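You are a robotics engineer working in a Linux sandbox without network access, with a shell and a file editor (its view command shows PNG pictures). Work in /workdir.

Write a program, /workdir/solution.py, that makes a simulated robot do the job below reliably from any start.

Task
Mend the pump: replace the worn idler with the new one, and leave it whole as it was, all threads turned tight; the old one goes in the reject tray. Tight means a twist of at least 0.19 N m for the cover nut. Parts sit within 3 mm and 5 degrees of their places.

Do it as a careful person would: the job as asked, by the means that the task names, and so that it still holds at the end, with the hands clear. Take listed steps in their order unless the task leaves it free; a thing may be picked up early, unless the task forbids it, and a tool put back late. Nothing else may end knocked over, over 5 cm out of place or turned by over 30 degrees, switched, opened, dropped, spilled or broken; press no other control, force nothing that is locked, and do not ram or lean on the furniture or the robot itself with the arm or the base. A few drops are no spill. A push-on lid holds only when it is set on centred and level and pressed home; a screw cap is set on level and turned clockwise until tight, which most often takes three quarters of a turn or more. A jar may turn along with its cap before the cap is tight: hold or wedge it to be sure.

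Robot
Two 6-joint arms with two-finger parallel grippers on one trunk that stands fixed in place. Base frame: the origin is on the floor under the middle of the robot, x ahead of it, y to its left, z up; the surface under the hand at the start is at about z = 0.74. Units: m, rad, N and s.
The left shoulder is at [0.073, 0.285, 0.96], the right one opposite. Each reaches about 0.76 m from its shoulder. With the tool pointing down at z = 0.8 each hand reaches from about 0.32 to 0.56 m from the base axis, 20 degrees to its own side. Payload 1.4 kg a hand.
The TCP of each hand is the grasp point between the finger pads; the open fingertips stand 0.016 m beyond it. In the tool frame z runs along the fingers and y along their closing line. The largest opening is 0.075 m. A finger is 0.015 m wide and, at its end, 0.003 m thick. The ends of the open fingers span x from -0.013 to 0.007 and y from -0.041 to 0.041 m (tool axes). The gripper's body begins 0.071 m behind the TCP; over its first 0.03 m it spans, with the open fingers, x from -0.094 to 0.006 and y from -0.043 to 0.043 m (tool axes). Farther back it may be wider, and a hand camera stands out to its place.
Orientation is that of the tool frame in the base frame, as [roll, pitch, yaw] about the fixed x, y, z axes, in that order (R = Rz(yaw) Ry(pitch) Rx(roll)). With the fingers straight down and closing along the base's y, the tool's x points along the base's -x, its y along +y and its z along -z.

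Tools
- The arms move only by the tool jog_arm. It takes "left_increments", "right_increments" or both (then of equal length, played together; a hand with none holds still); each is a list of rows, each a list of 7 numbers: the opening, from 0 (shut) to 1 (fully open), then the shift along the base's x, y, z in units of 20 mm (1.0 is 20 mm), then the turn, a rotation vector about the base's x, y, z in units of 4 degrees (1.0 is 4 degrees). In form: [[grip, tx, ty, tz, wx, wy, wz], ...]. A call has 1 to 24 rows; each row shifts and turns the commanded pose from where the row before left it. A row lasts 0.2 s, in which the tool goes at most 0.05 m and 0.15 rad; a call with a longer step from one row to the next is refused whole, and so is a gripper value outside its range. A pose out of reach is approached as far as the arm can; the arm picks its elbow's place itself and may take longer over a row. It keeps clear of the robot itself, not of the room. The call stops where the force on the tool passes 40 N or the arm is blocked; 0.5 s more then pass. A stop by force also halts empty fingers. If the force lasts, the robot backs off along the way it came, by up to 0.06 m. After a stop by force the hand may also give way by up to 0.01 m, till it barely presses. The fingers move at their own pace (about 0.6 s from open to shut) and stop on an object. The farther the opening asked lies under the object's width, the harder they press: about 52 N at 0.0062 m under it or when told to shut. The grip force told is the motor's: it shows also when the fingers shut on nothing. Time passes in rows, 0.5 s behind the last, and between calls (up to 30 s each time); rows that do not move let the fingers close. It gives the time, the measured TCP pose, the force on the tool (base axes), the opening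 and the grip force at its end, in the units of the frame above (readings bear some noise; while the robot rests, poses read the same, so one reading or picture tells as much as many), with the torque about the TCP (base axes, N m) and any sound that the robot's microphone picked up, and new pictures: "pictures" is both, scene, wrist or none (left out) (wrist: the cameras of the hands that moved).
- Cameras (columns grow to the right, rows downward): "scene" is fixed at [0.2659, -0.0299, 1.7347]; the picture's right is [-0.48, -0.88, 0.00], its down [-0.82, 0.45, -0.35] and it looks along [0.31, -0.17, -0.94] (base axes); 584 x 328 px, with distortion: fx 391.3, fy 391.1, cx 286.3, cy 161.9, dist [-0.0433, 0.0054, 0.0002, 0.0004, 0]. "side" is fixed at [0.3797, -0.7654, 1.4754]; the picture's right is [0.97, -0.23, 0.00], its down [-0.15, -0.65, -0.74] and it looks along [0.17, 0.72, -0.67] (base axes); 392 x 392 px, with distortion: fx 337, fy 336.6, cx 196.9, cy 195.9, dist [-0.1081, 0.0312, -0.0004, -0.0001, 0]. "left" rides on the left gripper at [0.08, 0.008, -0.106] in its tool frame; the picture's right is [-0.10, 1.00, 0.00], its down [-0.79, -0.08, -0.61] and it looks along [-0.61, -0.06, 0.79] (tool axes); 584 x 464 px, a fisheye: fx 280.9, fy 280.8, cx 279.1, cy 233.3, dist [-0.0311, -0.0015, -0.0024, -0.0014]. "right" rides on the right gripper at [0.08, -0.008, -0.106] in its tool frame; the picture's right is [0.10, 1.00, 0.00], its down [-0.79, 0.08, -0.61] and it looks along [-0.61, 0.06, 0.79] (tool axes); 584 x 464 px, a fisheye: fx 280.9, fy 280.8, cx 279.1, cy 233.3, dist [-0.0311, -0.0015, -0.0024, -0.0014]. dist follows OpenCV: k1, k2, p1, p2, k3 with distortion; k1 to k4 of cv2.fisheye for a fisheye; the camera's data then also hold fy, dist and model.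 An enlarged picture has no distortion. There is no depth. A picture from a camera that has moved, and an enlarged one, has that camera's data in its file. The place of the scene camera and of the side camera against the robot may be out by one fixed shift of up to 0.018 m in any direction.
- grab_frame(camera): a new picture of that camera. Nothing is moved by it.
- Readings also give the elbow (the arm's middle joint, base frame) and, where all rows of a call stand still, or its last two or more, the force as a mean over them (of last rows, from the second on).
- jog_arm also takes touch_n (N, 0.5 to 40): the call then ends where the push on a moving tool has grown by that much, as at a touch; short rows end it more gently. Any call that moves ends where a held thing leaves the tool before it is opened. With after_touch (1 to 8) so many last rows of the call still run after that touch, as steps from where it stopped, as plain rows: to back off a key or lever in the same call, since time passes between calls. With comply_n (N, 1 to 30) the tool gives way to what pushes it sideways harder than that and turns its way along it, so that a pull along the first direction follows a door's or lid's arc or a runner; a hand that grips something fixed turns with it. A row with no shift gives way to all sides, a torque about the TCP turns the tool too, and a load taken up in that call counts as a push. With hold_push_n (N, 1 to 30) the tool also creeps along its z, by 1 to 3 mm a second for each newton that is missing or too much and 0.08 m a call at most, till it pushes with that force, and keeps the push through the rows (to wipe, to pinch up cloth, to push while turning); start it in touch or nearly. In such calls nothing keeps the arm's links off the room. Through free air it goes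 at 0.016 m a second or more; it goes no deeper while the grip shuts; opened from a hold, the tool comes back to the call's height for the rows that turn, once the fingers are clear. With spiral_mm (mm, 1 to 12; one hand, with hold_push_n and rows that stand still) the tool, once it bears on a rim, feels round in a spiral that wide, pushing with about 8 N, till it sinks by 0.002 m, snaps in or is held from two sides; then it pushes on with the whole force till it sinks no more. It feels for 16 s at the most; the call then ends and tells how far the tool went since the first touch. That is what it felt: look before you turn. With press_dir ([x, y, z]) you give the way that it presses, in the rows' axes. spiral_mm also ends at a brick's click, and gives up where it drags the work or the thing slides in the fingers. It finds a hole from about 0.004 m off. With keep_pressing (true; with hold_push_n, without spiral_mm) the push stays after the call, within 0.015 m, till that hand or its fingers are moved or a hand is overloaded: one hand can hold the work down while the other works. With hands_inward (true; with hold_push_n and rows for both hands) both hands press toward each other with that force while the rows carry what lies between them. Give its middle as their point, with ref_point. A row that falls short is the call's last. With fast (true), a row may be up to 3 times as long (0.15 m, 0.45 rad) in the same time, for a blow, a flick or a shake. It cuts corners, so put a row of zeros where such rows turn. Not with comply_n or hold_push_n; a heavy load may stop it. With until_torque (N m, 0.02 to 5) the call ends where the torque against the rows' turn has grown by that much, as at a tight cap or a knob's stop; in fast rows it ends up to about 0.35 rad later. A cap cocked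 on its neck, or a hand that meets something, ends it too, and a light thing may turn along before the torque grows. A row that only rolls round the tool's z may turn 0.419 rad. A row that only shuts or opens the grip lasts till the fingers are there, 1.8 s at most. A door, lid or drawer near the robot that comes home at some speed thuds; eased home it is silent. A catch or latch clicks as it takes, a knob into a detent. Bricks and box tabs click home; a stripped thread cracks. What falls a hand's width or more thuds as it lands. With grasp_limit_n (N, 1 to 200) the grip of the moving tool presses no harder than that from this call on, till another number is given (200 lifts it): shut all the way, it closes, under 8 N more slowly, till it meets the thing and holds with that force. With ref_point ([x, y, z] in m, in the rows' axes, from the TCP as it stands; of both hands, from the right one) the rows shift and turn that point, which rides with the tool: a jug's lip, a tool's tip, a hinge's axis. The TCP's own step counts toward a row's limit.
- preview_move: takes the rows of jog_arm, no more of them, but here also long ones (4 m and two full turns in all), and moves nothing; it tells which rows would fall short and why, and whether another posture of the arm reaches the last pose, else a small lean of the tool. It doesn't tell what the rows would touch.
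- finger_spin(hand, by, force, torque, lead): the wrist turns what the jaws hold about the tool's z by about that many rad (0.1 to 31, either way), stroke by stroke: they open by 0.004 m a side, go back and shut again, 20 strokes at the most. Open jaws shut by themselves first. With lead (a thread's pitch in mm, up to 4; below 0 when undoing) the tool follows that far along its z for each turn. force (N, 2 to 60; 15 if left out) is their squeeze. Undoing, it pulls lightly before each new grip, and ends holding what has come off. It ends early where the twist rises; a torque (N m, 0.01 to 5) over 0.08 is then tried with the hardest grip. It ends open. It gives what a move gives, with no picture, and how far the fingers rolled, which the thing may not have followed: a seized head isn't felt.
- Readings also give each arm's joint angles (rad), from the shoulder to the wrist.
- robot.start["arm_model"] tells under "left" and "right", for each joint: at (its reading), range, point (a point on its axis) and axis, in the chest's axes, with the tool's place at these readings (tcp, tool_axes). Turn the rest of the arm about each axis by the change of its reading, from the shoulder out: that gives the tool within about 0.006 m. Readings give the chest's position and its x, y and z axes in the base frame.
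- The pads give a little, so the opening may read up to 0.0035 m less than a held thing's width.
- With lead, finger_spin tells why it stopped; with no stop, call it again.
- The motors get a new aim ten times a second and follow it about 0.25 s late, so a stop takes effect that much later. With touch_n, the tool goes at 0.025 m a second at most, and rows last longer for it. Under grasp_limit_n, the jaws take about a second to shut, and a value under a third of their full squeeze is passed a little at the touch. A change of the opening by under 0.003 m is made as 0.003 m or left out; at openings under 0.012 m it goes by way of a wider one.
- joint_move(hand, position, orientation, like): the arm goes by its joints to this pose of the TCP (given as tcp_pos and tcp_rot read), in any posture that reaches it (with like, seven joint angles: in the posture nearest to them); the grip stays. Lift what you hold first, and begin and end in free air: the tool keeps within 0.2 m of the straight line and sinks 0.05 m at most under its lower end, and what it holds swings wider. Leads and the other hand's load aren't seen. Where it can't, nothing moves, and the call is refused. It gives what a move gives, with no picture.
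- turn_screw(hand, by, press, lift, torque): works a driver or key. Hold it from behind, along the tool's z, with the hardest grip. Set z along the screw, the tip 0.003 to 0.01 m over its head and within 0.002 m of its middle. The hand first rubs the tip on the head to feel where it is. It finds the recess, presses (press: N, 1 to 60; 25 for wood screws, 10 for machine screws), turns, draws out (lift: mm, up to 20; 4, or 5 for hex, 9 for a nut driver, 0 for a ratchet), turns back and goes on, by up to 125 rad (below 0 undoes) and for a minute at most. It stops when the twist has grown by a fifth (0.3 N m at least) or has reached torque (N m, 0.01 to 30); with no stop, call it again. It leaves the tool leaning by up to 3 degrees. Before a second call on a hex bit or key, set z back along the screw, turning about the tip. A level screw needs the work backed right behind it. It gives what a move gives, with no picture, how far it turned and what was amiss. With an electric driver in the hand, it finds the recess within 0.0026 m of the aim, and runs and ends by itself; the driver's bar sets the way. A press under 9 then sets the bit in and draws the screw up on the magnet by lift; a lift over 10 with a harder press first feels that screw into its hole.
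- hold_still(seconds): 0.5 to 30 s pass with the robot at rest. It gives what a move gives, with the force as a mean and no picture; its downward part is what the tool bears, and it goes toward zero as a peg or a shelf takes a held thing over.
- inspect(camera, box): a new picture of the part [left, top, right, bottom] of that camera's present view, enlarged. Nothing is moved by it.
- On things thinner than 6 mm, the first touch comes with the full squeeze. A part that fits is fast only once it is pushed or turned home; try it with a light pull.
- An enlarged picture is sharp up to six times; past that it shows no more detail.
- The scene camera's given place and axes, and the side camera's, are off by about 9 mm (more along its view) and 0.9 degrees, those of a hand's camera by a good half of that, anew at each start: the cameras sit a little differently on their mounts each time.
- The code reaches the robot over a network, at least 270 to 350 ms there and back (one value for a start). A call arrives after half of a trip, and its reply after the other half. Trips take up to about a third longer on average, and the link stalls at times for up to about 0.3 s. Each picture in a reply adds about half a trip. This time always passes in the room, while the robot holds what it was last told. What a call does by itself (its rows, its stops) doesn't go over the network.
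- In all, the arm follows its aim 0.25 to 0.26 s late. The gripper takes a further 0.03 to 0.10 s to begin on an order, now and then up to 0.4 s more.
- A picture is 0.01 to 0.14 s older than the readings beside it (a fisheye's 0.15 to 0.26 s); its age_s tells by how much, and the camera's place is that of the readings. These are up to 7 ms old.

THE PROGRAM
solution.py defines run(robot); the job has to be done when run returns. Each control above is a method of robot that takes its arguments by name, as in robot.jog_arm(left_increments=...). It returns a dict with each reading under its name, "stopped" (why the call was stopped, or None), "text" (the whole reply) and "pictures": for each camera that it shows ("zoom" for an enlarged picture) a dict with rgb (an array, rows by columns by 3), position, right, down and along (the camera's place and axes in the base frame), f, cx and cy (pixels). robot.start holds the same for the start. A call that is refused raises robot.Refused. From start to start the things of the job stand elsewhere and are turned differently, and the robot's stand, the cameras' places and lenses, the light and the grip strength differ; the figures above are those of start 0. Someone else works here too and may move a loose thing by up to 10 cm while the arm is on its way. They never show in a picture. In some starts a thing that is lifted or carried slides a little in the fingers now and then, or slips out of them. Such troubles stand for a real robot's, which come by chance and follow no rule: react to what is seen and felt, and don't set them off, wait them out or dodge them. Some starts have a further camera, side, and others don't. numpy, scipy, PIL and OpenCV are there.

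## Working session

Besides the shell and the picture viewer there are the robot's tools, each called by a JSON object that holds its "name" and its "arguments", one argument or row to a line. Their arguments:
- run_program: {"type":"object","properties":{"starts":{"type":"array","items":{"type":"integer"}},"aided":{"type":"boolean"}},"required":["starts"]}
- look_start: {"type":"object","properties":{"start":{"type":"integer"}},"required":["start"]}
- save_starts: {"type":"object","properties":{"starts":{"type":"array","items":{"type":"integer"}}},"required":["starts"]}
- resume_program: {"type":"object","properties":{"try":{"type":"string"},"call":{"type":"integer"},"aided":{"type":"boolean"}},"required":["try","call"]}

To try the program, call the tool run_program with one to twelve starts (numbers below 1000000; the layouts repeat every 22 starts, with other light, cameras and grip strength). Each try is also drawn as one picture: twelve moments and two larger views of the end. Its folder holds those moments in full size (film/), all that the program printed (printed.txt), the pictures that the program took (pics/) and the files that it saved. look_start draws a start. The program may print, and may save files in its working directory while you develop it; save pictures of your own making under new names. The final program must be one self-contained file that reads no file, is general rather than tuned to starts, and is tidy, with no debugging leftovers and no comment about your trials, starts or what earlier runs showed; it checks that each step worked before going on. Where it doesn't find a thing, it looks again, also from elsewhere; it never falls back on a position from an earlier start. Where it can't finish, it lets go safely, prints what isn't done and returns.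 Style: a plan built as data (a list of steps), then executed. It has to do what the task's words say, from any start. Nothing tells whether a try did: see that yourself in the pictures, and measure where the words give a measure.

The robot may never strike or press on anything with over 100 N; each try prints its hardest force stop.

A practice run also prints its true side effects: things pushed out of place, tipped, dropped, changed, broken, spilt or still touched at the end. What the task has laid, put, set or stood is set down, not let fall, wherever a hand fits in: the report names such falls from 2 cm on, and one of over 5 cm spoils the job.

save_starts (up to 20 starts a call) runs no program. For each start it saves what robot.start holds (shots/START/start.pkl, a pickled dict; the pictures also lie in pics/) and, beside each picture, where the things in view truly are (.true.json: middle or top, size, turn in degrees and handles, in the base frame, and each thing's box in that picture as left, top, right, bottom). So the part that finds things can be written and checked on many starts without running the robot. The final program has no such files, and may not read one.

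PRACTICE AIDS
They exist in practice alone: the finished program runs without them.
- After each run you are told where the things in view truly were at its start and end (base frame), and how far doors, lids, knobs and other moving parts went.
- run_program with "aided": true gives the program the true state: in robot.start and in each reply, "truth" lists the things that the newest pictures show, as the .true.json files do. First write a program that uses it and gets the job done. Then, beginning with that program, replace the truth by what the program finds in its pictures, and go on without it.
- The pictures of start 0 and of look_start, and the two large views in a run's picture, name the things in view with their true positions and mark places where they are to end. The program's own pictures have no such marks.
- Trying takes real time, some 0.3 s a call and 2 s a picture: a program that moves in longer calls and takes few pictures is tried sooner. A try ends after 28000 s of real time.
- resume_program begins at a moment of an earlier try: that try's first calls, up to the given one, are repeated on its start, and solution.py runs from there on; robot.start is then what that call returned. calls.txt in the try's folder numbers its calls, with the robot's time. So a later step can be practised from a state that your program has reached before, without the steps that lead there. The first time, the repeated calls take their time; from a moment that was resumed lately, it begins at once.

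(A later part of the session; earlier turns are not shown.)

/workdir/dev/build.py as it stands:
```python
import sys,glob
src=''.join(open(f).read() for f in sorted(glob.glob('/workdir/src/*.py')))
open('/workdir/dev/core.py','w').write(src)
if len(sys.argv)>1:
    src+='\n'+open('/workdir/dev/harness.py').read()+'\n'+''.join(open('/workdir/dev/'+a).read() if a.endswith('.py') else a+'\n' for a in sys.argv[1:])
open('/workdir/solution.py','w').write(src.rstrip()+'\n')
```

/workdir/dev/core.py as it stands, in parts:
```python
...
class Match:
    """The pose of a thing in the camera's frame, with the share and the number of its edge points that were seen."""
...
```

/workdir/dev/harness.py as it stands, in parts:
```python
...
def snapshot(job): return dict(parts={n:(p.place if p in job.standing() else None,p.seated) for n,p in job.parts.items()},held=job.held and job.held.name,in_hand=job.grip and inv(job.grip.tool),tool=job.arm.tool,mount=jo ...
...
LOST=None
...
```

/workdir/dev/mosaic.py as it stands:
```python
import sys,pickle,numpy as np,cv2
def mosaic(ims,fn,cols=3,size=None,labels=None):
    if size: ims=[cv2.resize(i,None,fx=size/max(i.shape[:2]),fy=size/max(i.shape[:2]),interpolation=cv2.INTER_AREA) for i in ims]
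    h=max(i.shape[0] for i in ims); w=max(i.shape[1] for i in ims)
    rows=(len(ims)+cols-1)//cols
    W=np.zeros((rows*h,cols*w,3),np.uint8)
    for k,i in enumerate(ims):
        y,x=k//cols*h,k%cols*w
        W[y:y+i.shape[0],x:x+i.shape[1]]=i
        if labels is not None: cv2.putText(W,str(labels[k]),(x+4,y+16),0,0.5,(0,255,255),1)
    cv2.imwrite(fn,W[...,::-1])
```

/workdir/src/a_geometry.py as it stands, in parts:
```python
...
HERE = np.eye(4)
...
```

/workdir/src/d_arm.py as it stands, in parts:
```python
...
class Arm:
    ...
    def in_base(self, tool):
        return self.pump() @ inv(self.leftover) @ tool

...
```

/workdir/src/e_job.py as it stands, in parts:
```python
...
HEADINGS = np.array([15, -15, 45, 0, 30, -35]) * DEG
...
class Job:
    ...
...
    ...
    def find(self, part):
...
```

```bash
                       key=lambda alike: (alike * part.place)[:3, :3].sum())
        part.place, part.lost = part.upright(seen) if upright else seen, False
        if shape is NUT and upright and (abs(gap(part.seat, part.place)[:3]) < [4 * MM, 4 * MM, 12 * MM]).all():
            part.place, part.seated = raised(part.seat, part.place[2, 3] - part.seat[2, 3]), True
        return True

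    def examine(self, part, guess, reach=25 * MM):
        """Looks closely for a part near a pose, and notes where it is. Tells whether it is there."""
        shape, middle = part.shape, apply(guess, part.shape.middle)
        view = self.zoom(part, middle, reach)
        frame, body, others = inv(self.arm.camera) @ guess, [(shape, HERE)], self.in_the_way(part)
        if tilt_of(guess) > DEG:
            match = follow(view, body, others, frame, part.slack(10, 10, 6, 10), 40)
        else:
            yaws = np.arange(-15, 15, 2) * DEG if shape.period else [0]
            starts = frame, frame @ search(view, body, frame, reach, max(0.5 * MM, shape.high[0] / 80), yaws)[0]
            match = best_of(follow(view, body, others, start, part.slack(10, 4, 0.7, 10), 10) for start in starts)
        if match.support < 0.65 and part.holds:
            match = best_of([match] * (match.support > 0.55) + [self.any_way_up(view, part, middle, reach + 15 * MM)])
        return self.accept(view, part, match)

    def overlook(self, vantage):
        """Maps the bench from a pose above it. Returns the picture."""
        arm = self.arm
        self.travel(vantage, FULL_OPENING)
        with suppress(Trouble):
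            self.see()
        view = arm.look_round()
        self.bench.update(view, arm.camera, self.in_the_way())
        return view

    def spot(self, part, view):
        """Tries the likeliest places of an upright part in an overview. Tells whether it is at one of them."""
        shape, strange = part.shape, grown(self.bench.strange, 3)

        def possible(points):
            taken = [norm(points - other.place[:3, 3], axis=-1) < 20 * MM for other in self.standing(part)
                     if other.shape is not TRAY]
            return self.bench.lookup(strange, points) & ~np.any(taken, 0)

        yaws = np.arange(0, shape.period, 5 * DEG) if shape.period else [0]
        guesses = search(view, [(shape, HERE)], inv(self.arm.camera), 0.36, max(1.2 * MM, shape.high[0] / 28), yaws, 3,
                         possible)
        return any(self.examine(part, guess, 12 * MM) for guess in guesses)

    def hunt(self, part):
        """Searches the camera's view piece by piece for a fallen part, outward from where it was last."""
        arm = self.arm
        pieces = grid(2, 0.12).reshape(-1, 3)
        for middle in pieces[np.argsort(norm(pieces, axis=1))] + [*part.place[:2, 3], part.shape.middle[2]]:
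            if arm.can_see(middle):
                view = self.zoom(part, middle, 65 * MM)
                rises = np.array([0, 28, 56, 84] if norm(middle) < 0.17 else [0]) * MM
                if self.accept(view, part, self.any_way_up(view, part, middle, 80 * MM, rises)):
                    return True
        return False

    def find(self, part):
        """Looks for a lost part from one place after another, first toward where it was."""
        arm = self.arm
        vantages = [arm.vantage(heading) for heading in (self.heading(part.place), *HEADINGS)]
        vantages[1:1] = [arm.within_reach(at(0, 0, 170, self.unrolled(HERE) + side * DEG) @ pointing_down(0))
                         for side in (100, -100)]
        for vantage in vantages:
            if self.spot(part, self.overlook(vantage)) or self.hunt(part):
                return
        raise Hopeless(f"the {part.name} is nowhere to be seen")

    def locate(self, part):
        """Finds a part anew from close by."""
        before = part.place
        if part.seated or part is self.held:
            self.see()
        elif not self.examine(part, before):
            raise Astray(part, "is not where it was")
        elif norm(gap(before, part.place)[3:]) > 20 * DEG:
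            raise Trouble(f"the {part.name} lies otherwise than it seemed")

    def gauge(self, part):
        """Looks at a part that sits on the pump and notes how high it is. Returns its height over its seat."""
        view, arm = self.see(part), self.arm
        body, others, guess = [(part.shape, HERE)], self.in_the_way(part), inv(arm.camera) @ part.place
        slack = part.slack(0.1 if part.shape is NUT else 1, 10, 0.5, 3)
        match = best_of(refine(view, body, others, guess @ at(z=z), slack, guess) for z in (-1.5, 0, 1.5))
        if match.support < 0.55:
            raise Astray(part, "does not sit on the pump")
        seen = arm.camera @ match.frame
        part.place = pose(rot([0, 0, yaw_of(seen)]), seen[:3, 3])
        return part.place[2, 3] - part.seat[2, 3]

    def heading(self, place):
        return self.arm.chain.heading(self.arm.in_base(place)[:3, 3])

    def unrolled(self, place):
        """The yaw that the hand has over a place when its wrist is not rolled."""
        return self.arm.chain.roll(self.arm.in_base(pose(pointing_down(0)[:3, :3], place[:3, 3])))

    # ------------------------------------------------------------ choosing poses

    def strain(self, part, place, grip):
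        """How badly it suits the hand to grip a part at a place: infinite out of reach, or if it hits something."""
        tool = place @ grip.tool
        room = min(self.arm.room(tool), self.arm.room(raised(tool, max(part.entry + 45 * MM - tool[2, 3], 0.03))))
        points = apply(tool, Hand(grip.opening).hull())
        points = points[points[:, 2] < 105 * MM]
        away = points[norm(points[:, :2] - tool[:2, 3], axis=1) > part.shape.high[0] + 30 * MM]
        if room < 0.04 or (points[:, 2] < -8 * MM).any() or (away[:, 2] < 12 * MM).any():
            return np.inf
        local = [(shape, apply(inv(there), points)) for shape, there in self.bodies(part)]
        hits = [any(shape.holds(p, margin * MM).any() for shape, p in local) for margin in (2.5, 6, 12)]
        if hits[0]:
            return np.inf
        over_strange = away[self.bench.lookup(self.bench.strange, away), 2]
        return (1.5 * hits[1] + 0.4 * hits[2] + 5 * max(0, 0.15 - room)
                + 2 * (over_strange < 80 * MM).any() + 8 * (over_strange < 40 * MM).any())

    def easiest(self, part, options, bound=np.inf, known=None):
        """Of (cost, place, grip), the one that suits best, with its strain added; None if none is under `bound`."""
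        known = {} if known is None else known
        chain, frame = self.arm.chain, self.arm.in_base(HERE)
        rolled = [(cost + 0.1 * roll ** 2, place, grip) for cost, place, grip in options
                  for roll in [chain.roll(frame @ place @ grip.tool)] if abs(roll) < 2.1]
        best = None
        for cost, place, grip in sorted(rolled, key=lambda option: option[0]):
            if cost >= bound:
                break
            key = grip.opening, *(place @ grip.tool).round(4).flat
            if key not in known:
                known[key] = self.strain(part, place, grip)
            cost += known[key]
            if cost < bound:
                best, bound = (cost, place, grip), cost
        return best

    def grip_for(self, part, goals):
        """The usual grip that suits best both for taking a part and for bringing it to one of `goals`, or None."""
        yaws = [0, np.pi] if part.shape is COVER else YAWS
        options = [(cost, part.place, part.grip(yaw, lean)) for lean, cost in LEANS.items() if lean >= 0
                   for yaw in yaws]
        best, bound, known = None, np.inf, {}
        while take := self.easiest(part, options, bound, known):
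            cost, _, grip = take
            options = [option for option in options if option[2] is not grip]
            if bring := self.easiest(part, [(*goal, grip) for goal in goals], bound - cost, known):
                best, bound = grip, cost + bring[0]
        return best

    def any_grip(self, part):
        """The grip on a part, however it lies, with which it can be put down most nearly upright; or None."""
        best = self.easiest(part, [(cost + min(cost for cost, _ in grip.attitudes()), part.place, grip)
                                   for cost, grip in part.grips()])
        return best and best[2]

    def choose_goal(self, goals):
        """Of pairs of a cost and a pose, the pose to which the held part is best brought."""
        best = self.easiest(self.held, [(*goal, self.grip) for goal in goals])
        if best is None:
            raise Trouble(f"the {self.held.name} cannot be brought to its place")
        return best[1]

    def free_spots(self, part):
        """Bare places on the bench, the cheaper the more room they leave and the easier they are to reach."""
        clearance = self.bench.clearance(self.bodies(part))
        outline = part.shape.hull()[::3]
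        frame, shoulder = self.arm.in_base(HERE), self.arm.chain.points[0]
        spots = []
        for place in self.bench.cells[::3, ::3][clearance[::3, ::3] > 30 * MM]:
            there = apply(frame, place)
            cost = 3 * norm(place) + 15 * max(0, norm((there - shoulder)[:2]) - 0.43) + 30 * max(0, 0.32 - there[0])
            for yaw in np.arange(8) * TURN / 8 if part.shape is COVER else [0]:
                spot = pose(rot([0, 0, yaw]), place)
                room = self.bench.lookup(clearance, apply(spot, outline)).min()
                if room > 15 * MM and cost < 2:
                    spots.append((cost + 30 * max(0, 55 * MM - room), spot))
        spots = sorted(spots, key=lambda spot: spot[0])[:80 if part.shape is COVER else 16]
        return [(cost, spot @ at(yaw=yaw)) for cost, spot in spots for yaw in ([0] if part.shape is COVER else YAWS)]

    def stands(self):
        """Poses in which to put the held part on the bench: upright, or else as nearly so as the hand can turn it.

        One that will not stand up is put crosswise to the arm, where the hand can lean farthest both ways."""
        shape, spots = self.held.shape, self.free_spots(self.held)
        along = np.array([abs(np.cos(yaw_of(spot) - self.unrolled(spot))) for _, spot in spots])
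        goals = list(spots)
        for cost, attitude in self.grip.attitudes():
            foot = np.r_[apply(attitude, shape.middle)[:2], shape.heights(attitude)[0]]
            costs = cost + 0.1 + 1.5 * along * (tilt_of(attitude) > 25 * DEG)
            goals += [(more + extra, spot @ pose(place=-foot) @ attitude) for more, (extra, spot) in zip(costs, spots)]
        return goals

    def tray_spots(self):
        """Places in the tray; the far ones are reached by setting the part down on its rim."""
        tray = self.parts["tray"].place
        out = self.heading(tray) - yaw_of(self.arm.in_base(HERE))
        spots = []
        for x, y in (0, 0), (22, 0), (-22, 0), (22, 10), (22, -10), (-22, 10), (-22, -10):
            for tilt in np.array([0, 10, 20, 30]) * DEG:
                place = apply(tray, np.array([x, y, 4 + 21 * np.sin(tilt)]) * MM)
                tipped = pose(rot(tilt * np.array([np.sin(out), -np.cos(out), 0])), place)
                spots += [(np.hypot(x, y) / 100 + 3 * tilt, tipped @ at(yaw=yaw)) for yaw in YAWS]
        return spots

    def stroke(self, nut, leans=(10 * DEG, 15 * DEG, 20 * DEG)):
        """The lean with which the hand can turn a nut farthest, and the two ends of that turn."""
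        yaws, choices = self.unrolled(nut.seat) + np.arange(-110, 111, 10) * DEG, []
        for lean in leans:
            fits = [self.strain(nut, nut.seat, nut.grip(yaw, lean)) < 1.5 for yaw in yaws]
            choices += [(min(b - a, 18) - lean / (2 * DEG) - abs(a + b - 22) / 100, lean, yaws[a], yaws[b])
                        for a in range(len(yaws)) for b in range(a + 4, min(a + 19, len(yaws))) if all(fits[a:b + 1])]
        if not choices:
            raise Trouble(f"there is no way to turn the {nut.name}")
        return max(choices)[1:]

    # ------------------------------------------------------------ moving

    def check(self, stopped=None):
        """Makes sure that a move ran through and that the hand still holds what it held."""
        if self.held and self.arm.width < 5 * MM:
            part, self.held = self.held, None
            part.place, part.dropped = self.carried(), True
            raise Astray(part, "left the fingers")
        if stopped:
            raise Trouble(f"the arm was stopped: {stopped}")

    def travel(self, tool, opening=None):
        """Goes up, across and down to a pose, high enough to clear all that is known. Empty fingers open on the way."""
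        arm = self.arm
        opening = arm.opening if self.held or opening is None else opening
        start, points = arm.tool, Hand(max(opening, arm.width)).hull()
        if self.held:
            points = np.vstack([points, apply(inv(self.grip.tool), self.held.shape.hull())])
        for height in np.array([50, 62, 75, 90, 110]) * MM:
            up, over = (arm.within_reach(raised(end, max(0, height - apply(end, points)[:, 2].min())))
                        for end in (start, tool))
            path = arm.arc(up, over)
            steps = [moved(a, share * gap(a, b)) for a, b in zip([up] + path, path) for share in np.arange(8) / 8]
            swept = np.vstack([apply(raised(step, -10 * MM), points) for step in steps])
            swept = swept[swept[:, 2] < 0.1]
            if not (any(shape.holds(apply(inv(place), swept), 12 * MM).any() for shape, place in self.bodies())
                    or self.bench.lookup(self.bench.strange, swept[swept[:, 2] < 75 * MM]).any()):
                break
        self.check(arm.go(up, pace=0.02))
        arm.opening = opening
        self.check(arm.go(*path, raised(tool, min(over[2, 3] - tool[2, 3], 10 * MM)), tool, pace=0.02))

    def steer(self, part, aim, allowed):
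        """Brings the tool to the pose that `aim` gives, looking at the part again after each move."""
        arm = self.arm
        for attempt in range(9):
            step = gap(arm.tool, aim())
            miss = norm(np.r_[step[:2], step[2] / 2, step[3:] * part.shape.high[0] * 0.7])
            if attempt and miss < allowed * (1 + max(0, attempt - 2) / 4):
                return
            self.check(arm.settle(moved(arm.tool, step * (0.6 if attempt and miss < 1.5 * MM else 1))))
            self.locate(part)
        raise Trouble(f"the hand does not come to rest at the {part.name}")

    def shut(self, part, grip):
        """Closes the fingers on a part that is between them."""
        arm = self.arm
        arm.grip(0, grasp_limit_n=SQUEEZE)
        if abs(arm.width - grip.width) > 3 * MM:
            arm.grip(grip.opening)
            raise Astray(part, "is not between the fingers")
        in_hand = inv(arm.tool) @ part.place
        in_hand[1, 3] -= apply(in_hand, grip.centre)[1]
        self.held, self.grip, grip.tool = part, grip, inv(in_hand)

    def let_go(self, place):
        part, self.held = self.held, None
        part.place = place
        self.arm.grip(self.grip.opening)

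    def leave(self, place):
        """Lets the held part go and lifts the fingers clear of it."""
        part = self.held
        self.let_go(place)
        self.check(self.arm.go(part.clear_of(self.arm.tool), pace=0.006))

    def take(self, part, grip):
        """Comes down over a part and grips it."""
        arm = self.arm
        if grip is None:
            raise Trouble(f"there is no way to grip the {part.name}")
        self.travel(raised(part.clear_of(part.place @ grip.tool), 10 * MM), grip.opening)
        self.locate(part)
        self.steer(part, lambda: part.clear_of(part.place @ grip.tool), 3 * MM)
        self.steer(part, lambda: withdrawn(part.place @ grip.tool, 4 * MM), 1.2 * MM)
        self.check(arm.go(withdrawn(arm.tool, (part.place @ grip.tool)[2, 3] - arm.tool[2, 3]), pace=0.003))
        self.shut(part, grip)

    def lift(self):
        """Draws the held part straight up, clear of the pump if it sits in it."""
        part, arm = self.held, self.arm
        top = raised(arm.tool, part.entry + 8 * MM - self.carried()[2, 3] if part.seated else 15 * MM)
        for force in 25, 32, 39:
            stopped = arm.go(top, pace=0.004, touch_n=force)
            self.check()
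            if not stopped:
                part.seated = False
                return
        raise Trouble(f"the {part.name} does not come off")

    def fetch(self, part, goals):
        """Takes up a part so that it can be brought to one of `goals`; one that lies badly is first stood elsewhere."""
        grip = self.grip_for(part, goals) if tilt_of(part.place) < DEG else None
        if grip is None:
            self.park(part)
            grip = self.grip_for(part, goals)
        self.take(part, grip)
        self.lift()

    def set_down(self, goal):
        """Lowers the held part till it bears, lets go and looks where it stays."""
        part, arm = self.held, self.arm
        self.travel(raised(goal, 12 * MM) @ self.grip.tool)
        for _ in range(6):
            before = arm.tool[2, 3]
            touched = arm.go(raised(arm.tool, -20 * MM), pace=0.002, touch_n=6)
            self.check()
            if touched and (before - arm.tool[2, 3] < 3 * MM or self.carried()[2, 3] < goal[2, 3]):
                break
        else:
            raise Trouble(f"the {part.name} finds nothing to stand on")
        place = self.carried()
        if tilt_of(place) < 35 * DEG:
            place = pose(rot([0, 0, yaw_of(place)]), [*place[:2, 3], part.shape.heights(place)[0]])
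        part.dropped = False
        self.leave(place)
        if not self.examine(part, place):
            raise Astray(part, "does not stay where it was put")

    def insert(self, goal):
        """Lines the held part up over its seat and lowers it to `goal`; it pushes harder only while it is in line."""
        part, arm = self.held, self.arm

        def over(height):
            return raised(goal, height - goal[2, 3]) @ self.grip.tool

        self.travel(over(part.entry + 15 * MM))
        self.see()
        for _ in range(4):
            self.steer(part, lambda: over(part.entry + 5 * MM), 0.6 * MM)
            for push in (7, 12) if part.shape is NUT else (7, 12, 18, 26):
                arm.go(raised(arm.tool, goal[2, 3] - 6 * MM - self.carried()[2, 3]), pace=0.003, touch_n=push)
                self.check()
                self.see()
                miss = gap(goal, self.carried())
                in_line = norm(miss[:2]) < 1.5 * MM
                if miss[2] < 1.5 * MM and (in_line or part.shape is not NUT):
                    part.seated = True
                    return
                if not in_line:
                    break
            self.check(arm.go(raised(arm.tool, part.entry + 8 * MM - self.carried()[2, 3]), pace=0.004))
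            self.see()
        raise Trouble(f"the {part.name} does not go onto its seat")

    # ------------------------------------------------------------ turning nuts

    def on_stud(self):
        """The pose of the held nut, put in line with its stud."""
        return raised(self.held.seat, self.carried()[2, 3] - self.held.seat[2, 3])

    def turn(self, nut, lean, start, end, rate=0.14, **options):
        """Swings the hand round a nut's stud from one yaw to another; a gripped nut is led along its thread."""
        lead = PITCH / TURN if self.held else 0
        yaws = np.linspace(start, end, int(abs(end - start) / (0.96 * rate)) + 2)
        stopped = self.arm.trace([raised(nut.seat, lead * (yaw - start)) @ nut.grip(yaw, lean).tool for yaw in yaws],
                                 rate, **options)
        self.check()
        return stopped

    def regrip(self, nut, lean, start, end):
        """Lets a nut go, swings the hand back and takes the nut again. Returns its height over its seat."""
        arm, grip = self.arm, nut.grip(end, lean)
        self.let_go(self.on_stud())
        self.check(self.turn(nut, lean, start, end))
        for _ in range(4):
            height = self.gauge(nut)
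            step = gap(arm.tool, nut.place @ grip.tool)
            if norm(step[:3]) > 1.2 * MM:
                self.check(arm.go(moved(arm.tool, 0.7 * step), pace=0.003))
            if norm(step[:3]) < 3 * MM:
                break
        self.shut(nut, grip)
        return height

    def twist(self):
        """The torque with which a held nut resists being turned down."""
        self.arm.play(rows_for(STILL, 0, 1) * 3)
        return self.arm.reply["right_moment"][2]

    def draw_tight(self, nut, lean):
        """Turns a snug nut on by small steps. Returns the greatest twist that it took."""
        greatest = 0
        for yaw in yaw_of(self.arm.tool) - 0.04 * np.arange(8):
            self.check(self.turn(nut, lean, yaw, yaw - 0.04))
            greatest = max(greatest, self.twist())
            if greatest > AIMED_TWIST:
                break
        return greatest

    def comes_off(self):
        """Pulls lightly at the held nut; tells whether it left its stud."""
        for _ in range(2):
            self.arm.go(raised(self.arm.tool, 12 * MM), pace=0.003, touch_n=9)
            self.check()
            self.see()
            clear = self.carried()[2, 3] - self.held.seat[2, 3] - THREAD
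            if not 0.6 * MM < clear < 3 * MM:
                break
        self.held.seated = clear < 1.5 * MM
        return not self.held.seated

    # ------------------------------------------------------------ the steps of the plan

    def make_room(self):
        """Takes the left hand out of the right one's way."""
        step = np.r_[0, 0.33 - self.arm.reply["left_tcp_pos"][1], 0, 0, 0, 0]
        if step[1] > 0:
            self.arm.note(self.robot.jog_arm(left_increments=rows_for(step, FULL_OPENING, 0.025)))
            self.check(self.arm.reply["stopped"])

    def find_pump(self):
        arm, calibrated = self.arm, False
        bodies = [(part.shape, part.place) for part in self.landmarks()]
        for heading in HEADINGS:
            self.check(arm.go(*arm.arc(arm.tool, arm.vantage(heading))))
            calibrated = calibrated or arm.calibrate()
            if not calibrated:
                continue
            ahead = at(*arm.tool[:2, 3] / MM)
            guesses = search(arm.look_round(), bodies, inv(arm.camera) @ ahead, 0.3, 3 * MM, np.arange(72) * 5 * DEG, 3)
            for guess in guesses:
                frame = inv(arm.camera) @ ahead @ guess
                view = arm.look(apply(frame, 1.2 * BASE.points))
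                hand = placed([(Hand(arm.width), HERE)], inv(arm.mount))
                match = best_of(self.seek(view, bodies, hand, frame @ at(yaw=yaw)) for yaw in (0, np.pi))
                if match.support > 0.7 and match.count > 200:
                    seen = arm.in_base(arm.camera @ match.frame)
                    arm.first_guess = pose(rot([0, 0, yaw_of(seen)]), [*seen[:2, 3], BENCH_Z])
                    arm.sighted(inv(arm.mount @ match.frame))
                    return
        raise Hopeless("the pump is nowhere to be seen")

    def survey(self):
        """Maps the bench and finds the new idler and the tray on it."""
        wanted = [self.parts["tray"], self.parts["new idler"]]
        for count, heading in enumerate(HEADINGS):
            if count < 3 or wanted:
                view = self.overlook(self.arm.vantage(heading))
                wanted = [part for part in wanted if not self.spot(part, view)]
        for part in wanted:
            part.place = HERE
            self.find(part)

    def park(self, part):
        """Stands a part on a free place of the bench. One that has fallen over is turned up further each time."""
        for _ in range(6):
            if self.held is not part:
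                self.take(part, self.any_grip(part))
                self.lift()
            self.set_down(self.choose_goal(self.stands()))
            if tilt_of(part.place) < DEG:
                return
        raise Trouble(f"the {part.name} does not stand up")

    def unscrew(self, nut):
        """Turns a nut off its stud and stands it on the bench."""
        if nut.seated:
            lean, first, last = self.stroke(nut)
            self.take(nut, nut.grip(first, lean))
            height = self.on_stud()[2, 3] - nut.seat[2, 3]
            for _ in range(45):
                self.check(self.turn(nut, lean, first, last))
                if height > 4 * MM and self.comes_off():
                    break
                height = self.regrip(nut, lean, last, first)
            else:
                raise Hopeless(f"the {nut.name} does not come off its stud")
        self.park(nut)

    def discard(self, part):
        """Stands a part in the reject tray."""
        tray = self.parts["tray"]

        def in_tray():
            return (abs(apply(inv(tray.place) @ part.place, part.shape.middle)[:2]) < TRAY.high[:2] - 8 * MM).all()

        if part.dropped or not in_tray():
            part.dropped = False
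            self.fetch(part, self.tray_spots())
            self.travel(self.arm.within_reach(raised(self.choose_goal(self.tray_spots()), 40 * MM) @ self.grip.tool))
            self.locate(tray)
            self.set_down(self.choose_goal(self.tray_spots()))
        if not in_tray():
            raise Trouble(f"the {part.name} is not in the tray")

    def read_drive(self):
        """Finds how the driving gear is turned, by its dark key and its teeth; idler and pulley go in to match."""
        drive, arm = self.parts["driving gear"], self.arm
        for side in self.unrolled(drive.seat) + np.array([55, -25, -100]) * DEG:
            self.travel(arm.within_reach(at(-AXLE_X, 0, 130, side) @ pointing_down(10 * DEG)))
            view = self.see()
            frames = [inv(arm.camera) @ drive.seat @ at(yaw=side + yaw * DEG) for yaw in range(-60, 61)]
            shades = [view.colour(apply(frame, KEY)).mean() for frame in frames]
            if min(shades) < 0.6 * np.median(shades):
                break
        else:
            raise Trouble("the key on the shaft is nowhere to be seen")
        teeth_seen = refine(view, [(DRIVE, HERE)], self.in_the_way(drive), frames[np.argmin(shades)],
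                            drive.slack(0.3, 0.3, 0.1, 5))
        yaw = yaw_of(arm.camera @ teeth_seen.frame)
        drive.place = drive.seat @ at(yaw=yaw)
        self.parts["pulley"].seat = at(-AXLE_X, 0, PULLEY_Z, yaw)
        self.parts["new idler"].seat = at(AXLE_X, 0, FLOOR_Z, TOOTH / 2 - yaw)

    def fit(self, part):
        """Puts a part on its seat in the pump."""
        goals = [(0, part.seat @ at(yaw=yaw)) for yaw in part.turns()]
        self.fetch(part, goals)
        goal = self.choose_goal(goals)
        self.insert(goal)
        self.leave(goal)
        if self.gauge(part) > 1.5 * MM:
            raise Trouble(f"the {part.name} is not down on its seat")

    def start_on_stud(self, nut):
        """Sets a nut on its stud and turns it till the thread holds it."""
        if nut.seated:
            return
        top = raised(nut.seat, THREAD)
        self.fetch(nut, [(0, top @ at(yaw=yaw)) for yaw in YAWS])
        for _ in range(4):
            lean, first, last = self.stroke(nut, [np.pi - tilt_of(self.grip.tool)])
            self.insert(top @ at(yaw=last - yaw_of(self.grip.tool)))
            self.check(self.arm.go(raised(self.arm.tool, -2 * MM)))
            self.check(self.turn(nut, lean, last, first))
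            if not self.comes_off():
                self.leave(self.on_stud())
                self.gauge(nut)
                return
        raise Trouble(f"the {nut.name} does not take its thread")

    def tighten(self, nut):
        """Turns a nut down till it is snug on the cover, and then on by small steps till it is tight."""
        self.start_on_stud(nut)
        lean, first, last = self.stroke(nut)
        self.take(nut, nut.grip(last, lean))
        height = self.on_stud()[2, 3] - nut.seat[2, 3]
        for _ in range(45):
            close = height < 1.3 * MM
            end, rate = (max(first + 0.3, last - 1.1), 0.05) if close else (first, 0.14)
            self.turn(nut, lean, last, end, rate, until_torque=SNUG)
            if close and (self.arm.reply["stopped"] or self.twist() > SNUG) and self.draw_tight(nut, lean) > TIGHT:
                self.leave(nut.seat)
                self.gauge(nut)
                return
            height = self.regrip(nut, lean, last + wrap(yaw_of(self.arm.tool) - last + 2) - 2, last)
        raise Hopeless(f"the {nut.name} does not get tight")

    def stand_clear(self):
        self.travel(self.arm.vantage(HEADINGS[0]), FULL_OPENING)

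    # ------------------------------------------------------------ carrying the plan out

    def free_hand(self):
        """Leaves what the hand holds on the pump if it sits there, and otherwise on the bench."""
        if self.held and self.held.seated:
            self.leave(self.on_stud() if self.held.shape is NUT else self.carried())
        elif self.held:
            with suppress(Trouble):
                self.see_held()
            self.park(self.held)

    def carry_out(self, action, *names):
        """Does one step. After a setback it looks for what has gone astray, frees the hand and begins the step anew."""
        for _ in range(10):
            try:
                for part in self.parts.values():
                    if part.lost:
                        self.find(part)
                self.free_hand()
                return action(self, *(self.parts[name] for name in names))
            except (Trouble, self.robot.Refused) as trouble:
                print(f"Setback: {trouble}.")
                if isinstance(trouble, Astray):
                    trouble.part.lost, trouble.part.seated = True, False
        raise Hopeless("the step keeps failing")

    def give_up(self):
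        """Puts down what the hand holds and takes the hand away."""
        for action in self.free_hand, self.stand_clear:
            with suppress(Trouble, self.robot.Refused):
                action()


PLAN = [
    (Job.make_room,),
    (Job.find_pump,),
    (Job.survey,),
    (Job.park, "pulley"),
    (Job.unscrew, "first nut"),
    (Job.unscrew, "second nut"),
    (Job.park, "cover"),
    (Job.discard, "worn idler"),
    (Job.read_drive,),
    (Job.fit, "new idler"),
    (Job.read_drive,),
    (Job.fit, "cover"),
    (Job.start_on_stud, "first nut"),
    (Job.start_on_stud, "second nut"),
    (Job.tighten, "first nut"),
    (Job.tighten, "second nut"),
    (Job.read_drive,),
    (Job.fit, "pulley"),
    (Job.stand_clear,),
]


def run(robot):
    job = Job(robot)
    for index, step in enumerate(PLAN):
        try:
            job.carry_out(*step)
        except Hopeless as reason:
            job.give_up()
            left = (" ".join([action.__name__.replace("_", " "), *names]) for action, *names in PLAN[index:])
            print(f"Stopped, as {reason}. Not done: {', '.join(left)}.")
            return
    print("The pump is mended.")
E
cd dev && cat > /tmp/edit2.py <<'E'
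import sys; sys.path.insert(0,'/workdir/dev')
from ed import Ed
with Ed('a_geometry.py') as e:
    e('''import cv2
''','''from contextlib import suppress
from itertools import product

import cv2
''')
    e('''    """A step did not work out."""
''','''    """A step did not work out, and may be tried again."""


class Hopeless(Exception):
    """The job cannot be finished."""
''')
with Ed('d_arm.py') as e:
    e('''    def look(self, points''','''    def can_see(self, point):
        """Whether a point is near the camera and well within its picture."""
        point = apply(inv(self.camera), point)
        pixel = self.lens.pixels(point)
        return norm(point) < 0.46 and point[2] > 0.55 * norm(point) and ((pixel > 0) & (pixel < self.lens.size)).all()

    def look(self, points''')
h=open('/workdir/dev/harness.py').read()
h=h.replace("KEY_WORDS=('Looking',","KEY_WORDS=('Setback','FOUND','Hopeless',")
h=h.replace("parts={n:(p.place,p.seated) for n,p in job.parts.items()},held=job.held and job.held.name,in_hand=job.in_hand,","parts={n:(p.place if p in job.standing() else None,p.seated) for n,p in job.parts.items()},held=job.held and job.held.name,in_hand=job.grip and inv(job.grip.tool),")
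h=h.replace("hand {job.in_hand[:3,3]*1000}","hand {inv(job.grip.tool)[:3,3]*1000}")
h=h.replace("    if isinstance(v,Part): return v.name\n","    if isinstance(v,Part): return v.name\n    if isinstance(v,Grip): return f'grip w{v.width*1e3:.0f} o{v.opening*1e3:.0f} {fmt(v.tool)}'\n    if isinstance(v,Match): return f'{v.support:.2f}/{v.count}'\n    if isinstance(v,np.ndarray) and v.shape==(3,): return str(v*1000)\n")
h=h.replace("""def fmt(T): return f"{T[:3,3]*1000} r{rvec(T)/DEG}" if T[2,2]>0 else""","""def fmt(T): return f"{T[:3,3]*1000} r{rvec(T)/DEG} tilt{tilt_of(T)/DEG:.0f}" if T[2,2]>-0.5 else""")
h=h.replace("overlook find steer'.split()","overlook find steer hunt park fetch'.split()").replace("'see examine gauge choose_grip choose_goal","'see see_held any_way_up examine gauge grip_for any_grip choose_goal")
h=h.replace("        MATCHES.clear(); before","        if name not in('see_held','any_way_up'): MATCHES.clear()\n        before")
h=h.replace("        elif r is not None or not enter:","        elif name=='see_held': pass\n        elif name=='any_way_up': say(f'any_way_up #{job.robot.n} {a[2]*1000} {show(r)}',fmt(job.arm.camera@r.frame) if r.count else '')\n        elif r is not None or not enter:")
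a=h.index("            parts={n:(p.place,p.seated,p.seat)"); b=h.index("    pickle.dump(st,")
h=h[:a]+"            parts={n:(p.place,p.seated,p.seat,p.lost,p.dropped) for n,p in job.parts.items()},held=job.held and job.held.name,grip=job.grip and job.grip.__dict__)\n"+h[b:]
a=h.index("    for n,(a,b,c) in st['parts']"); b=h.index("RESUME=None")
h=h[:a]+'''    for n,v in st['parts'].items():
        p=job.parts[n]; p.place,p.seated,p.seat=v[:3]
        if len(v)>3: p.lost,p.dropped=v[3:]
    job.held=st['held'] and job.parts[st['held']]; robot.n=st['n']; index=st['index']
    if 'grip' in st:
        if st['grip']: job.grip=Grip(HERE,(0,0,0)); job.grip.__dict__.update(st['grip'])
    else:
        index={5:4,6:5,7:5}.get(index,index-2*(index>7))
        if job.held: job.grip=Grip(inv(st['in_hand']),job.held.holds[0]); job.held.place=job.carried()
    if LOST: p=job.parts[LOST]; p.lost,p.seated=True,False
    return job,index
LOST=None
'''+h[b:]
h=h.replace("    try: return _find(job,part,*a)\n    finally: say('TRUTH',","    try: _find(job,part,*a); say('FOUND',job.robot.n,fmt(part.place),'base',apply(job.arm.in_base(part.place),part.shape.middle)*1000)\n    finally: say('TRUTH',")
open('/workdir/dev/harness.py','w').write(h)
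E
python3 /tmp/edit2.py && cat > e6.py <<'E'
def EXPERIMENT(job):
    part=job.parts[LOST]
    def never(view,p,match):
        say('NOTE accept',job.robot.n,show(match),fmt(job.arm.camera@match.frame) if match.count else ''); return False
    job.accept=never; job.spot=lambda *a:False
    global HEADINGS; HEADINGS=HEADINGS[:1]
    job.find(part)
E
python3 build.py "RESUME='017_start12/state_126.pkl'" "LOST='first nut'" e6.py && python3 -m pyflakes core.py; grep -n "ASTRAY\|Looking" ../runs/017_start{1,3,11,12}/log.txt ../runs/013_start8/printed.txt | head -20; ls ../runs/013_start8
```

```text
../runs/017_start1/log.txt:299:Looking again: the second nut left the fingers.
../runs/017_start1/log.txt:300:ASTRAY second nut state 295
../runs/017_start1/log.txt:341:Looking again: the second nut has been moved.
../runs/017_start1/log.txt:342:ASTRAY second nut state 333
../runs/017_start1/log.txt:352:Looking again: the second nut has been moved.
../runs/017_start1/log.txt:353:ASTRAY second nut state 339
../runs/017_start3/log.txt:544:Looking again: the second nut does not sit on the pump.
../runs/017_start3/log.txt:545:ASTRAY second nut state 589
../runs/017_start11/log.txt:410:Looking again: the first nut has been moved.
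../runs/017_start11/log.txt:411:ASTRAY first nut state 417
../runs/017_start11/log.txt:489:Looking again: the second nut does not sit on the pump.
../runs/017_start11/log.txt:490:ASTRAY second nut state 505
../runs/017_start11/log.txt:514:Looking again: the second nut has been moved.
../runs/017_start11/log.txt:515:ASTRAY second nut state 526
../runs/017_start11/log.txt:538:Looking again: the second nut has been moved.
../runs/017_start11/log.txt:539:ASTRAY second nut state 547
../runs/017_start11/log.txt:562:Looking again: the second nut has been moved.
../runs/017_start11/log.txt:563:ASTRAY second nut state 568
../runs/017_start12/log.txt:132:Looking again: the first nut left the fingers.
../runs/017_start12/log.txt:133:ASTRAY first nut state 126
calls.txt
film
film.png
log.pkl
pics
pics.pkl
printed.txt
solution.py
state_1.pkl
state_125.pkl
state_131.pkl
state_17.pkl
state_293.pkl
state_36.pkl
state_5.pkl
python3.13: No module named pyflakes
```

{"name": "resume_program", "arguments": {
  "try": "runs/017_start12",
  "call": 126,
  "aided": true
}}

```text
start 12: the program ran to its end; ended at 461 s after 72 calls; force stops 0; side effects: none; picture: runs/018_start12/film.png
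truly, at the start (base frame, m): idler middle [0.511, -0.377, 0.76], turned 40.0 degrees; pump cover middle [0.52, -0.2, 0.792], turned -90.0 degrees; pump pulley middle [0.52, -0.182, 0.83], turned -90.0 degrees; cover nut middle [0.52, -0.142, 0.806], turned -90.0 degrees; cover nut middle [0.52, -0.258, 0.806], turned -90.0 degrees; worn idler middle [0.521, -0.219, 0.784], turned 75.0 degrees; pump scrap top [0.545, 0.07, 0.744], turned -87.0 degrees; reject tray middle [0.545, 0.07, 0.754], turned -87.0 degrees; safety goggles middle [0.675, -0.46, 0.777], turned -102.0 degrees
truly, at the end (base frame, m): driving gear middle [0.52, -0.182, 0.801], turned -90.0 degrees; idler middle [0.511, -0.377, 0.76], turned 40.0 degrees; pump cover middle [0.52, -0.2, 0.792], turned -90.0 degrees; pump pulley middle [0.376, -0.207, 0.748], turned -90.0 degrees; cover nut middle [0.52, -0.142, 0.806], turned -90.0 degrees; cover nut middle [0.388, -0.297, 0.752], turned 19.0 degrees; worn idler middle [0.521, -0.219, 0.784], turned 75.0 degrees; pump scrap top [0.545, 0.07, 0.744], turned -87.0 degrees; reject tray middle [0.545, 0.07, 0.754], turned -87.0 degrees; safety goggles middle [0.675, -0.46, 0.777], turned -102.0 degrees; rubber mallet middle [0.705, 0.13, 0.769], turned -86.0 degrees
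ccept 153 0.70/167 [ 110.56 -293.46    2.09] r[37.45 -1.84  5.39] tilt37
NOTE accept 154 0.68/30 [-38.96 -89.58  77.67] r[34.67 91.19 -9.34] tilt97
NOTE accept 155 0.65/149 [64.03 25.   60.19] r[-87.34   0.08  -0.21] tilt87
NOTE accept 156 0.76/137 [-13.69  25.7   44.05] r[-87.29  -5.43  -5.78] tilt87
NOTE accept 157 0.77/167 [ -18.44 -283.78   65.74] r[33.22  0.91 -3.2 ] tilt33
NOTE accept 158 0.82/40 [-154.23 -177.82   35.51] r[48.6   1.57 -4.41] tilt49
NOTE accept 159 0.00/0
NOTE accept 160 0.75/161 [ 18.38  52.78 141.62] r[88.48 -4.7   5.65] tilt89
NOTE accept 161 0.98/125 [-203.02   13.22   44.28] r[ 81.41  18.4  -15.81] tilt83
NOTE accept 162 1.00/48 [-143.26   36.78   59.73] r[-84.3   65.8   20.54] tilt106
NOTE accept 168 0.81/162 [ 101.97 -124.12    9.49] r[ 51.77 -44.86  -4.37] tilt68
NOTE accept 169 0.00/0
NOTE accept 170 0.00/0
NOTE accept 171 0.00/0
NOTE accept 172 0.00/0
NOTE accept 173 0.83/190 [-43.95 -34.87  22.25] r[ 79.12  12.18 -13.94] tilt80
NOTE accept 174 0.72/174 [  53.51 -315.4    13.72] yaw-5.1 lean41.9
NOTE accept 175 0.71/174 [370.86 -18.8   25.85] yaw-157.9 lean31.1
NOTE accept 176 0.00/0
NOTE accept 177 0.79/149 [19.91 19.48 49.11] r[-77.1   -1.04  -1.19] tilt77
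NOTE accept 178 0.70/159 [-28.9   50.23  56.11] r[100.29   7.08  -5.79] tilt100
NOTE accept 179 0.62/141 [-76.69 -33.1   32.93] r[80.18 -0.7   1.17] tilt80
NOTE accept 180 0.00/0
NOTE accept 181 0.00/0
NOTE accept 186 0.84/158 [ 103.36 -125.13    8.18] r[ 51.78 -45.7   -3.71] tilt69
NOTE accept 187 0.00/0
NOTE accept 188 0.91/182 [-11.8  -69.52  82.07] r[113.25   8.31  -5.32] tilt113
NOTE accept 189 0.00/0
NOTE accept 190 0.63/144 [ 45.42 -72.7  114.52] r[112.44  17.37 -11.24] tilt113
NOTE accept 191 0.75/100 [-49.3  -25.86  17.53] r[114.51  14.33  -8.96] tilt115
NOTE accept 192 0.00/0
NOTE accept 193 0.63/155 [229.28  66.05   3.33] r[-47.95  -1.16  -6.29] tilt48
NOTE accept 194 0.63/117 [-78.21 -53.51  83.53] r[ 15.4  111.06  10.23] tilt112
NOTE accept 195 0.00/0
NOTE accept 196 0.00/0
NOTE accept 197 0.94/150 [15.15 43.37 20.3 ] r[-49.65  -0.27  -0.98] tilt50
NOTE accept 198 0.77/115 [-48.76 -26.38  18.73] r[115.22  -3.17   2.22] tilt115
TRUTH [('cover nut', [0.52, -0.142, 0.806], 0), ('cover nut', [0.388, -0.297, 0.752], 68)]
try: _find(job,part,*a); say('FOUND',job.robot.n,fmt(part.place),'base',apply(job.arm.in_base(part.place),part.shape.middle)*1000)
raise Hopeless(f"the {part.name} is nowhere to be seen")
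<run_path>.Hopeless: the first nut is nowhere to be seen
```

```bash
cd /workdir/dev && grep "NOTE" ../runs/018_start12/log.txt | head -20; python3 show.py 018_start12 5 300 -raw 153 155 156 157 160 161 168 173 174 175 177 186 188 193 197
```

```text
    NOTE accept 131 0.89/173 [ 103.32 -125.18    7.94] r[ 51.12 -45.62  -3.82] tilt68
    NOTE accept 132 0.00/0 
    NOTE accept 133 0.87/184 [-12.57 -69.42  82.4 ] r[112.81  10.65  -6.89] tilt113
    NOTE accept 134 0.00/0 
    NOTE accept 135 0.00/0 
    NOTE accept 136 0.00/0 
    NOTE accept 137 0.90/95 [-30.79 -25.72  17.11] r[114.51  11.58  -7.22] tilt115
    NOTE accept 138 0.61/133 [  50.12 -177.74  125.04] r[85.22  1.08 -1.13] tilt85
    NOTE accept 139 0.00/0 
    NOTE accept 140 0.00/0 
    NOTE accept 141 0.00/0 
    NOTE accept 142 0.69/170 [167.26 180.5   46.15] r[-34.2   -0.97  -5.45] tilt34
    NOTE accept 143 0.00/0 
    NOTE accept 144 0.00/0 
    NOTE accept 145 0.65/155 [ 15.62 166.21  56.89] r[-33.62  -2.29  -0.68] tilt34
    NOTE accept 146 0.81/138 [-46.6  -27.21  20.07] r[114.73  -1.29   1.16] tilt115
    NOTE accept 147 0.00/0 
    NOTE accept 152 0.71/133 [ 101.43 -142.95    7.43] r[-71.61 -37.65   0.86] tilt81
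    NOTE accept 153 0.70/167 [ 110.56 -293.46    2.09] r[37.45 -1.84  5.39] tilt37
    NOTE accept 154 0.68/30 [-38.96 -89.58  77.67] r[34.67 91.19 -9.34] tilt97
```

View /workdir/dev/m1.png

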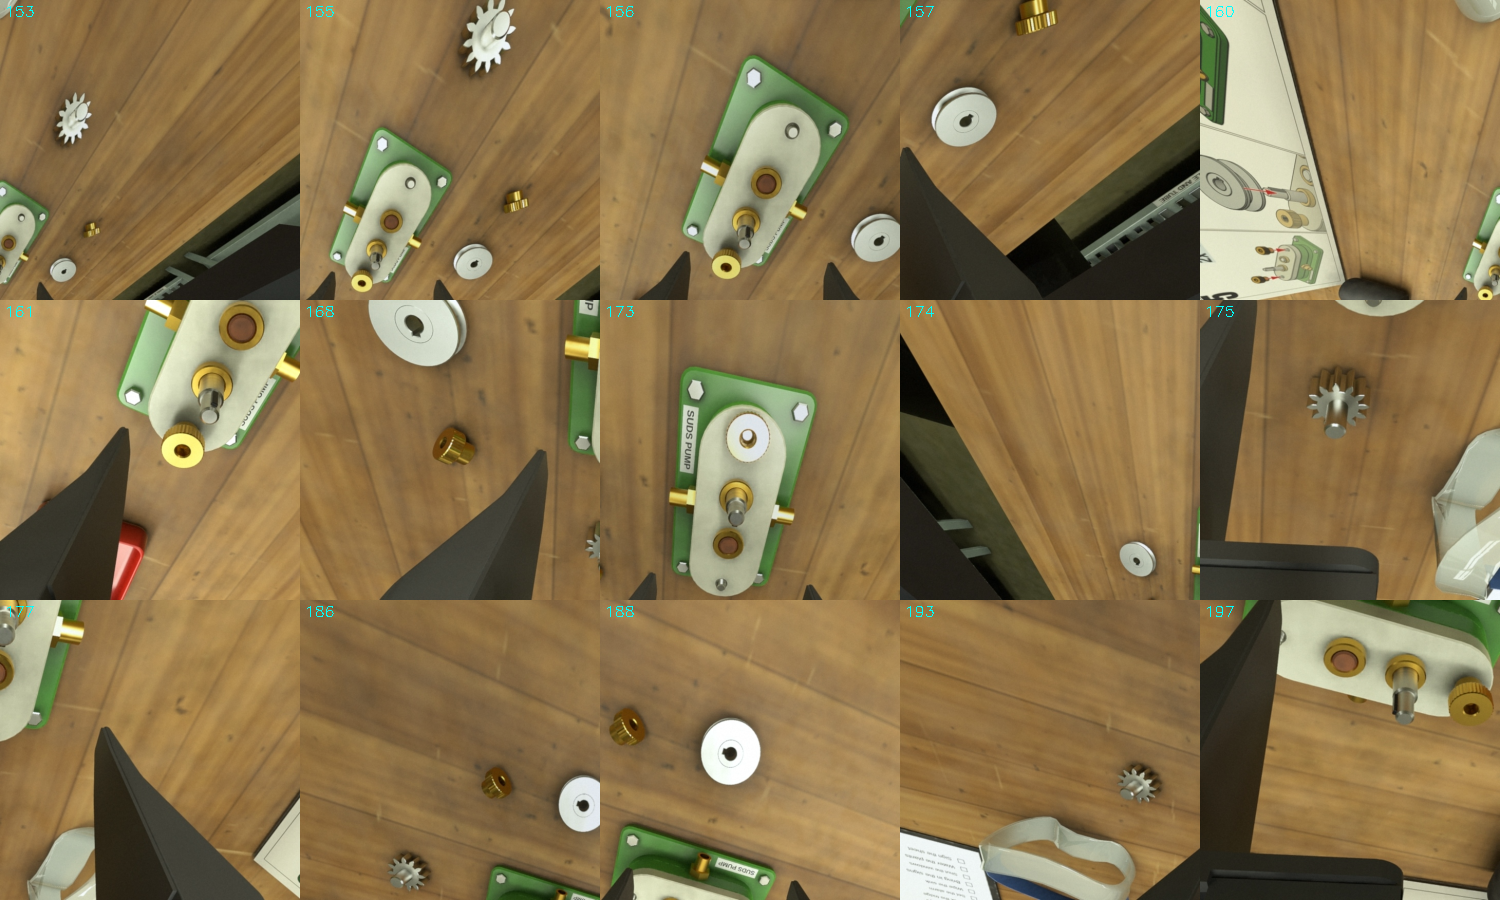

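```bash
cd /workdir/dev && cat > e6.py <<'E'
def EXPERIMENT(job):
    part=job.parts[LOST]
    def stub(view,p,middle,reach,rises=(0,)):
        job.robot.pics[job.robot.n][1]=dict(snapshot(job),middle=middle,reach=reach,rises=rises,pump=job.arm.in_base(HERE)); return Match(HERE)
    job.any_way_up=stub; job.spot=lambda *a:False
    global HEADINGS; HEADINGS=HEADINGS[1:3]
    job.find(part)
E
python3 build.py "RESUME='017_start1/state_295.pkl'" "LOST='second nut'" e6.py
```

```text
(no output)
```

{"name": "resume_program", "arguments": {
  "try": "runs/017_start1",
  "call": 295,
  "aided": true
}}

```text
start 1: the program ran to its end; ended at 674 s after 87 calls; force stops 0; side effects: none; picture: runs/019_start1/film.png
truly, at the start (base frame, m): idler middle [0.379, -0.291, 0.76], turned -85.0 degrees; pump cover middle [0.47, -0.1, 0.792], turned -90.0 degrees; pump pulley middle [0.47, -0.082, 0.83], turned -90.0 degrees; cover nut middle [0.47, -0.042, 0.806], turned -90.0 degrees; cover nut middle [0.47, -0.158, 0.806], turned -90.0 degrees; worn idler middle [0.471, -0.119, 0.784], turned 75.0 degrees; pump scrap top [0.495, 0.17, 0.744], turned -87.0 degrees; reject tray middle [0.495, 0.17, 0.754], turned -87.0 degrees; safety goggles middle [0.625, -0.36, 0.777], turned -102.0 degrees
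truly, at the end (base frame, m): driving gear middle [0.47, -0.082, 0.802], turned -90.0 degrees; idler middle [0.379, -0.291, 0.76], turned -85.0 degrees; pump cover middle [0.47, -0.1, 0.792], turned -90.0 degrees; pump pulley middle [0.325, -0.107, 0.748], turned -89.0 degrees; cover nut middle [0.428, -0.031, 0.762], turned -140.0 degrees; cover nut middle [0.475, -0.253, 0.75], turned -21.0 degrees; worn idler middle [0.471, -0.119, 0.784], turned 75.0 degrees; pump scrap top [0.495, 0.17, 0.744], turned -87.0 degrees; reject tray middle [0.495, 0.17, 0.754], turned -87.0 degrees; rubber mallet middle [0.655, 0.23, 0.769], turned -86.0 degrees; safety goggles middle [0.625, -0.36, 0.777], turned -102.0 degrees
ASTRAY second nut state 295
TRUTH [('cover nut', [0.428, -0.031, 0.762], 180), ('cover nut', [0.475, -0.253, 0.75], 0)]
try: _find(job,part,*a); say('FOUND',job.robot.n,fmt(part.place),'base',apply(job.arm.in_base(part.place),part.shape.middle)*1000)
raise Hopeless(f"the {part.name} is nowhere to be seen")
<run_path>.Hopeless: the second nut is nowhere to be seen
```

```bash
cd /workdir/dev && python3 build.py "RESUME='017_start3/state_589.pkl'" "LOST='second nut'" e6.py
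```

```text
(no output)
```

{"name": "resume_program", "arguments": {
  "try": "runs/017_start3",
  "call": 589,
  "aided": true
}}

```text
start 3: the program ran to its end; ended at 1184 s after 89 calls; force stops 0; side effects: none; picture: runs/020_start3/film.png
truly, at the start (base frame, m): idler middle [0.439, -0.271, 0.76], turned 76.0 degrees; pump cover middle [0.52, -0.25, 0.792], turned -90.0 degrees; pump pulley middle [0.52, -0.232, 0.83], turned -90.0 degrees; cover nut middle [0.52, -0.192, 0.806], turned -90.0 degrees; cover nut middle [0.52, -0.308, 0.806], turned -90.0 degrees; worn idler middle [0.521, -0.269, 0.784], turned 75.0 degrees; pump scrap top [0.545, 0.02, 0.744], turned -87.0 degrees; reject tray middle [0.545, 0.02, 0.754], turned -87.0 degrees
truly, at the end (base frame, m): driving gear middle [0.52, -0.232, 0.801], turned -90.0 degrees; idler middle [0.52, -0.269, 0.784], turned -15.0 degrees; pump cover middle [0.52, -0.251, 0.792], turned -90.0 degrees; pump pulley middle [0.375, -0.181, 0.748], turned -90.0 degrees; cover nut middle [0.535, -0.207, 0.807], turned -145.0 degrees; cover nut middle [0.52, -0.308, 0.812], turned -78.0 degrees; worn idler middle [0.549, 0.018, 0.764], turned -179.0 degrees; pump scrap top [0.545, 0.02, 0.744], turned -87.0 degrees; reject tray middle [0.545, 0.02, 0.754], turned -87.0 degrees
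ASTRAY second nut state 589
TRUTH [('cover nut', [0.535, -0.207, 0.807], 68), ('cover nut', [0.52, -0.308, 0.812], 0)]
try: _find(job,part,*a); say('FOUND',job.robot.n,fmt(part.place),'base',apply(job.arm.in_base(part.place),part.shape.middle)*1000)
raise Hopeless(f"the {part.name} is nowhere to be seen")
<run_path>.Hopeless: the second nut is nowhere to be seen
```

```bash
cd /workdir/dev && python3 build.py "RESUME='017_start11/state_505.pkl'" "LOST='second nut'" e6.py
```

```text
(no output)
```

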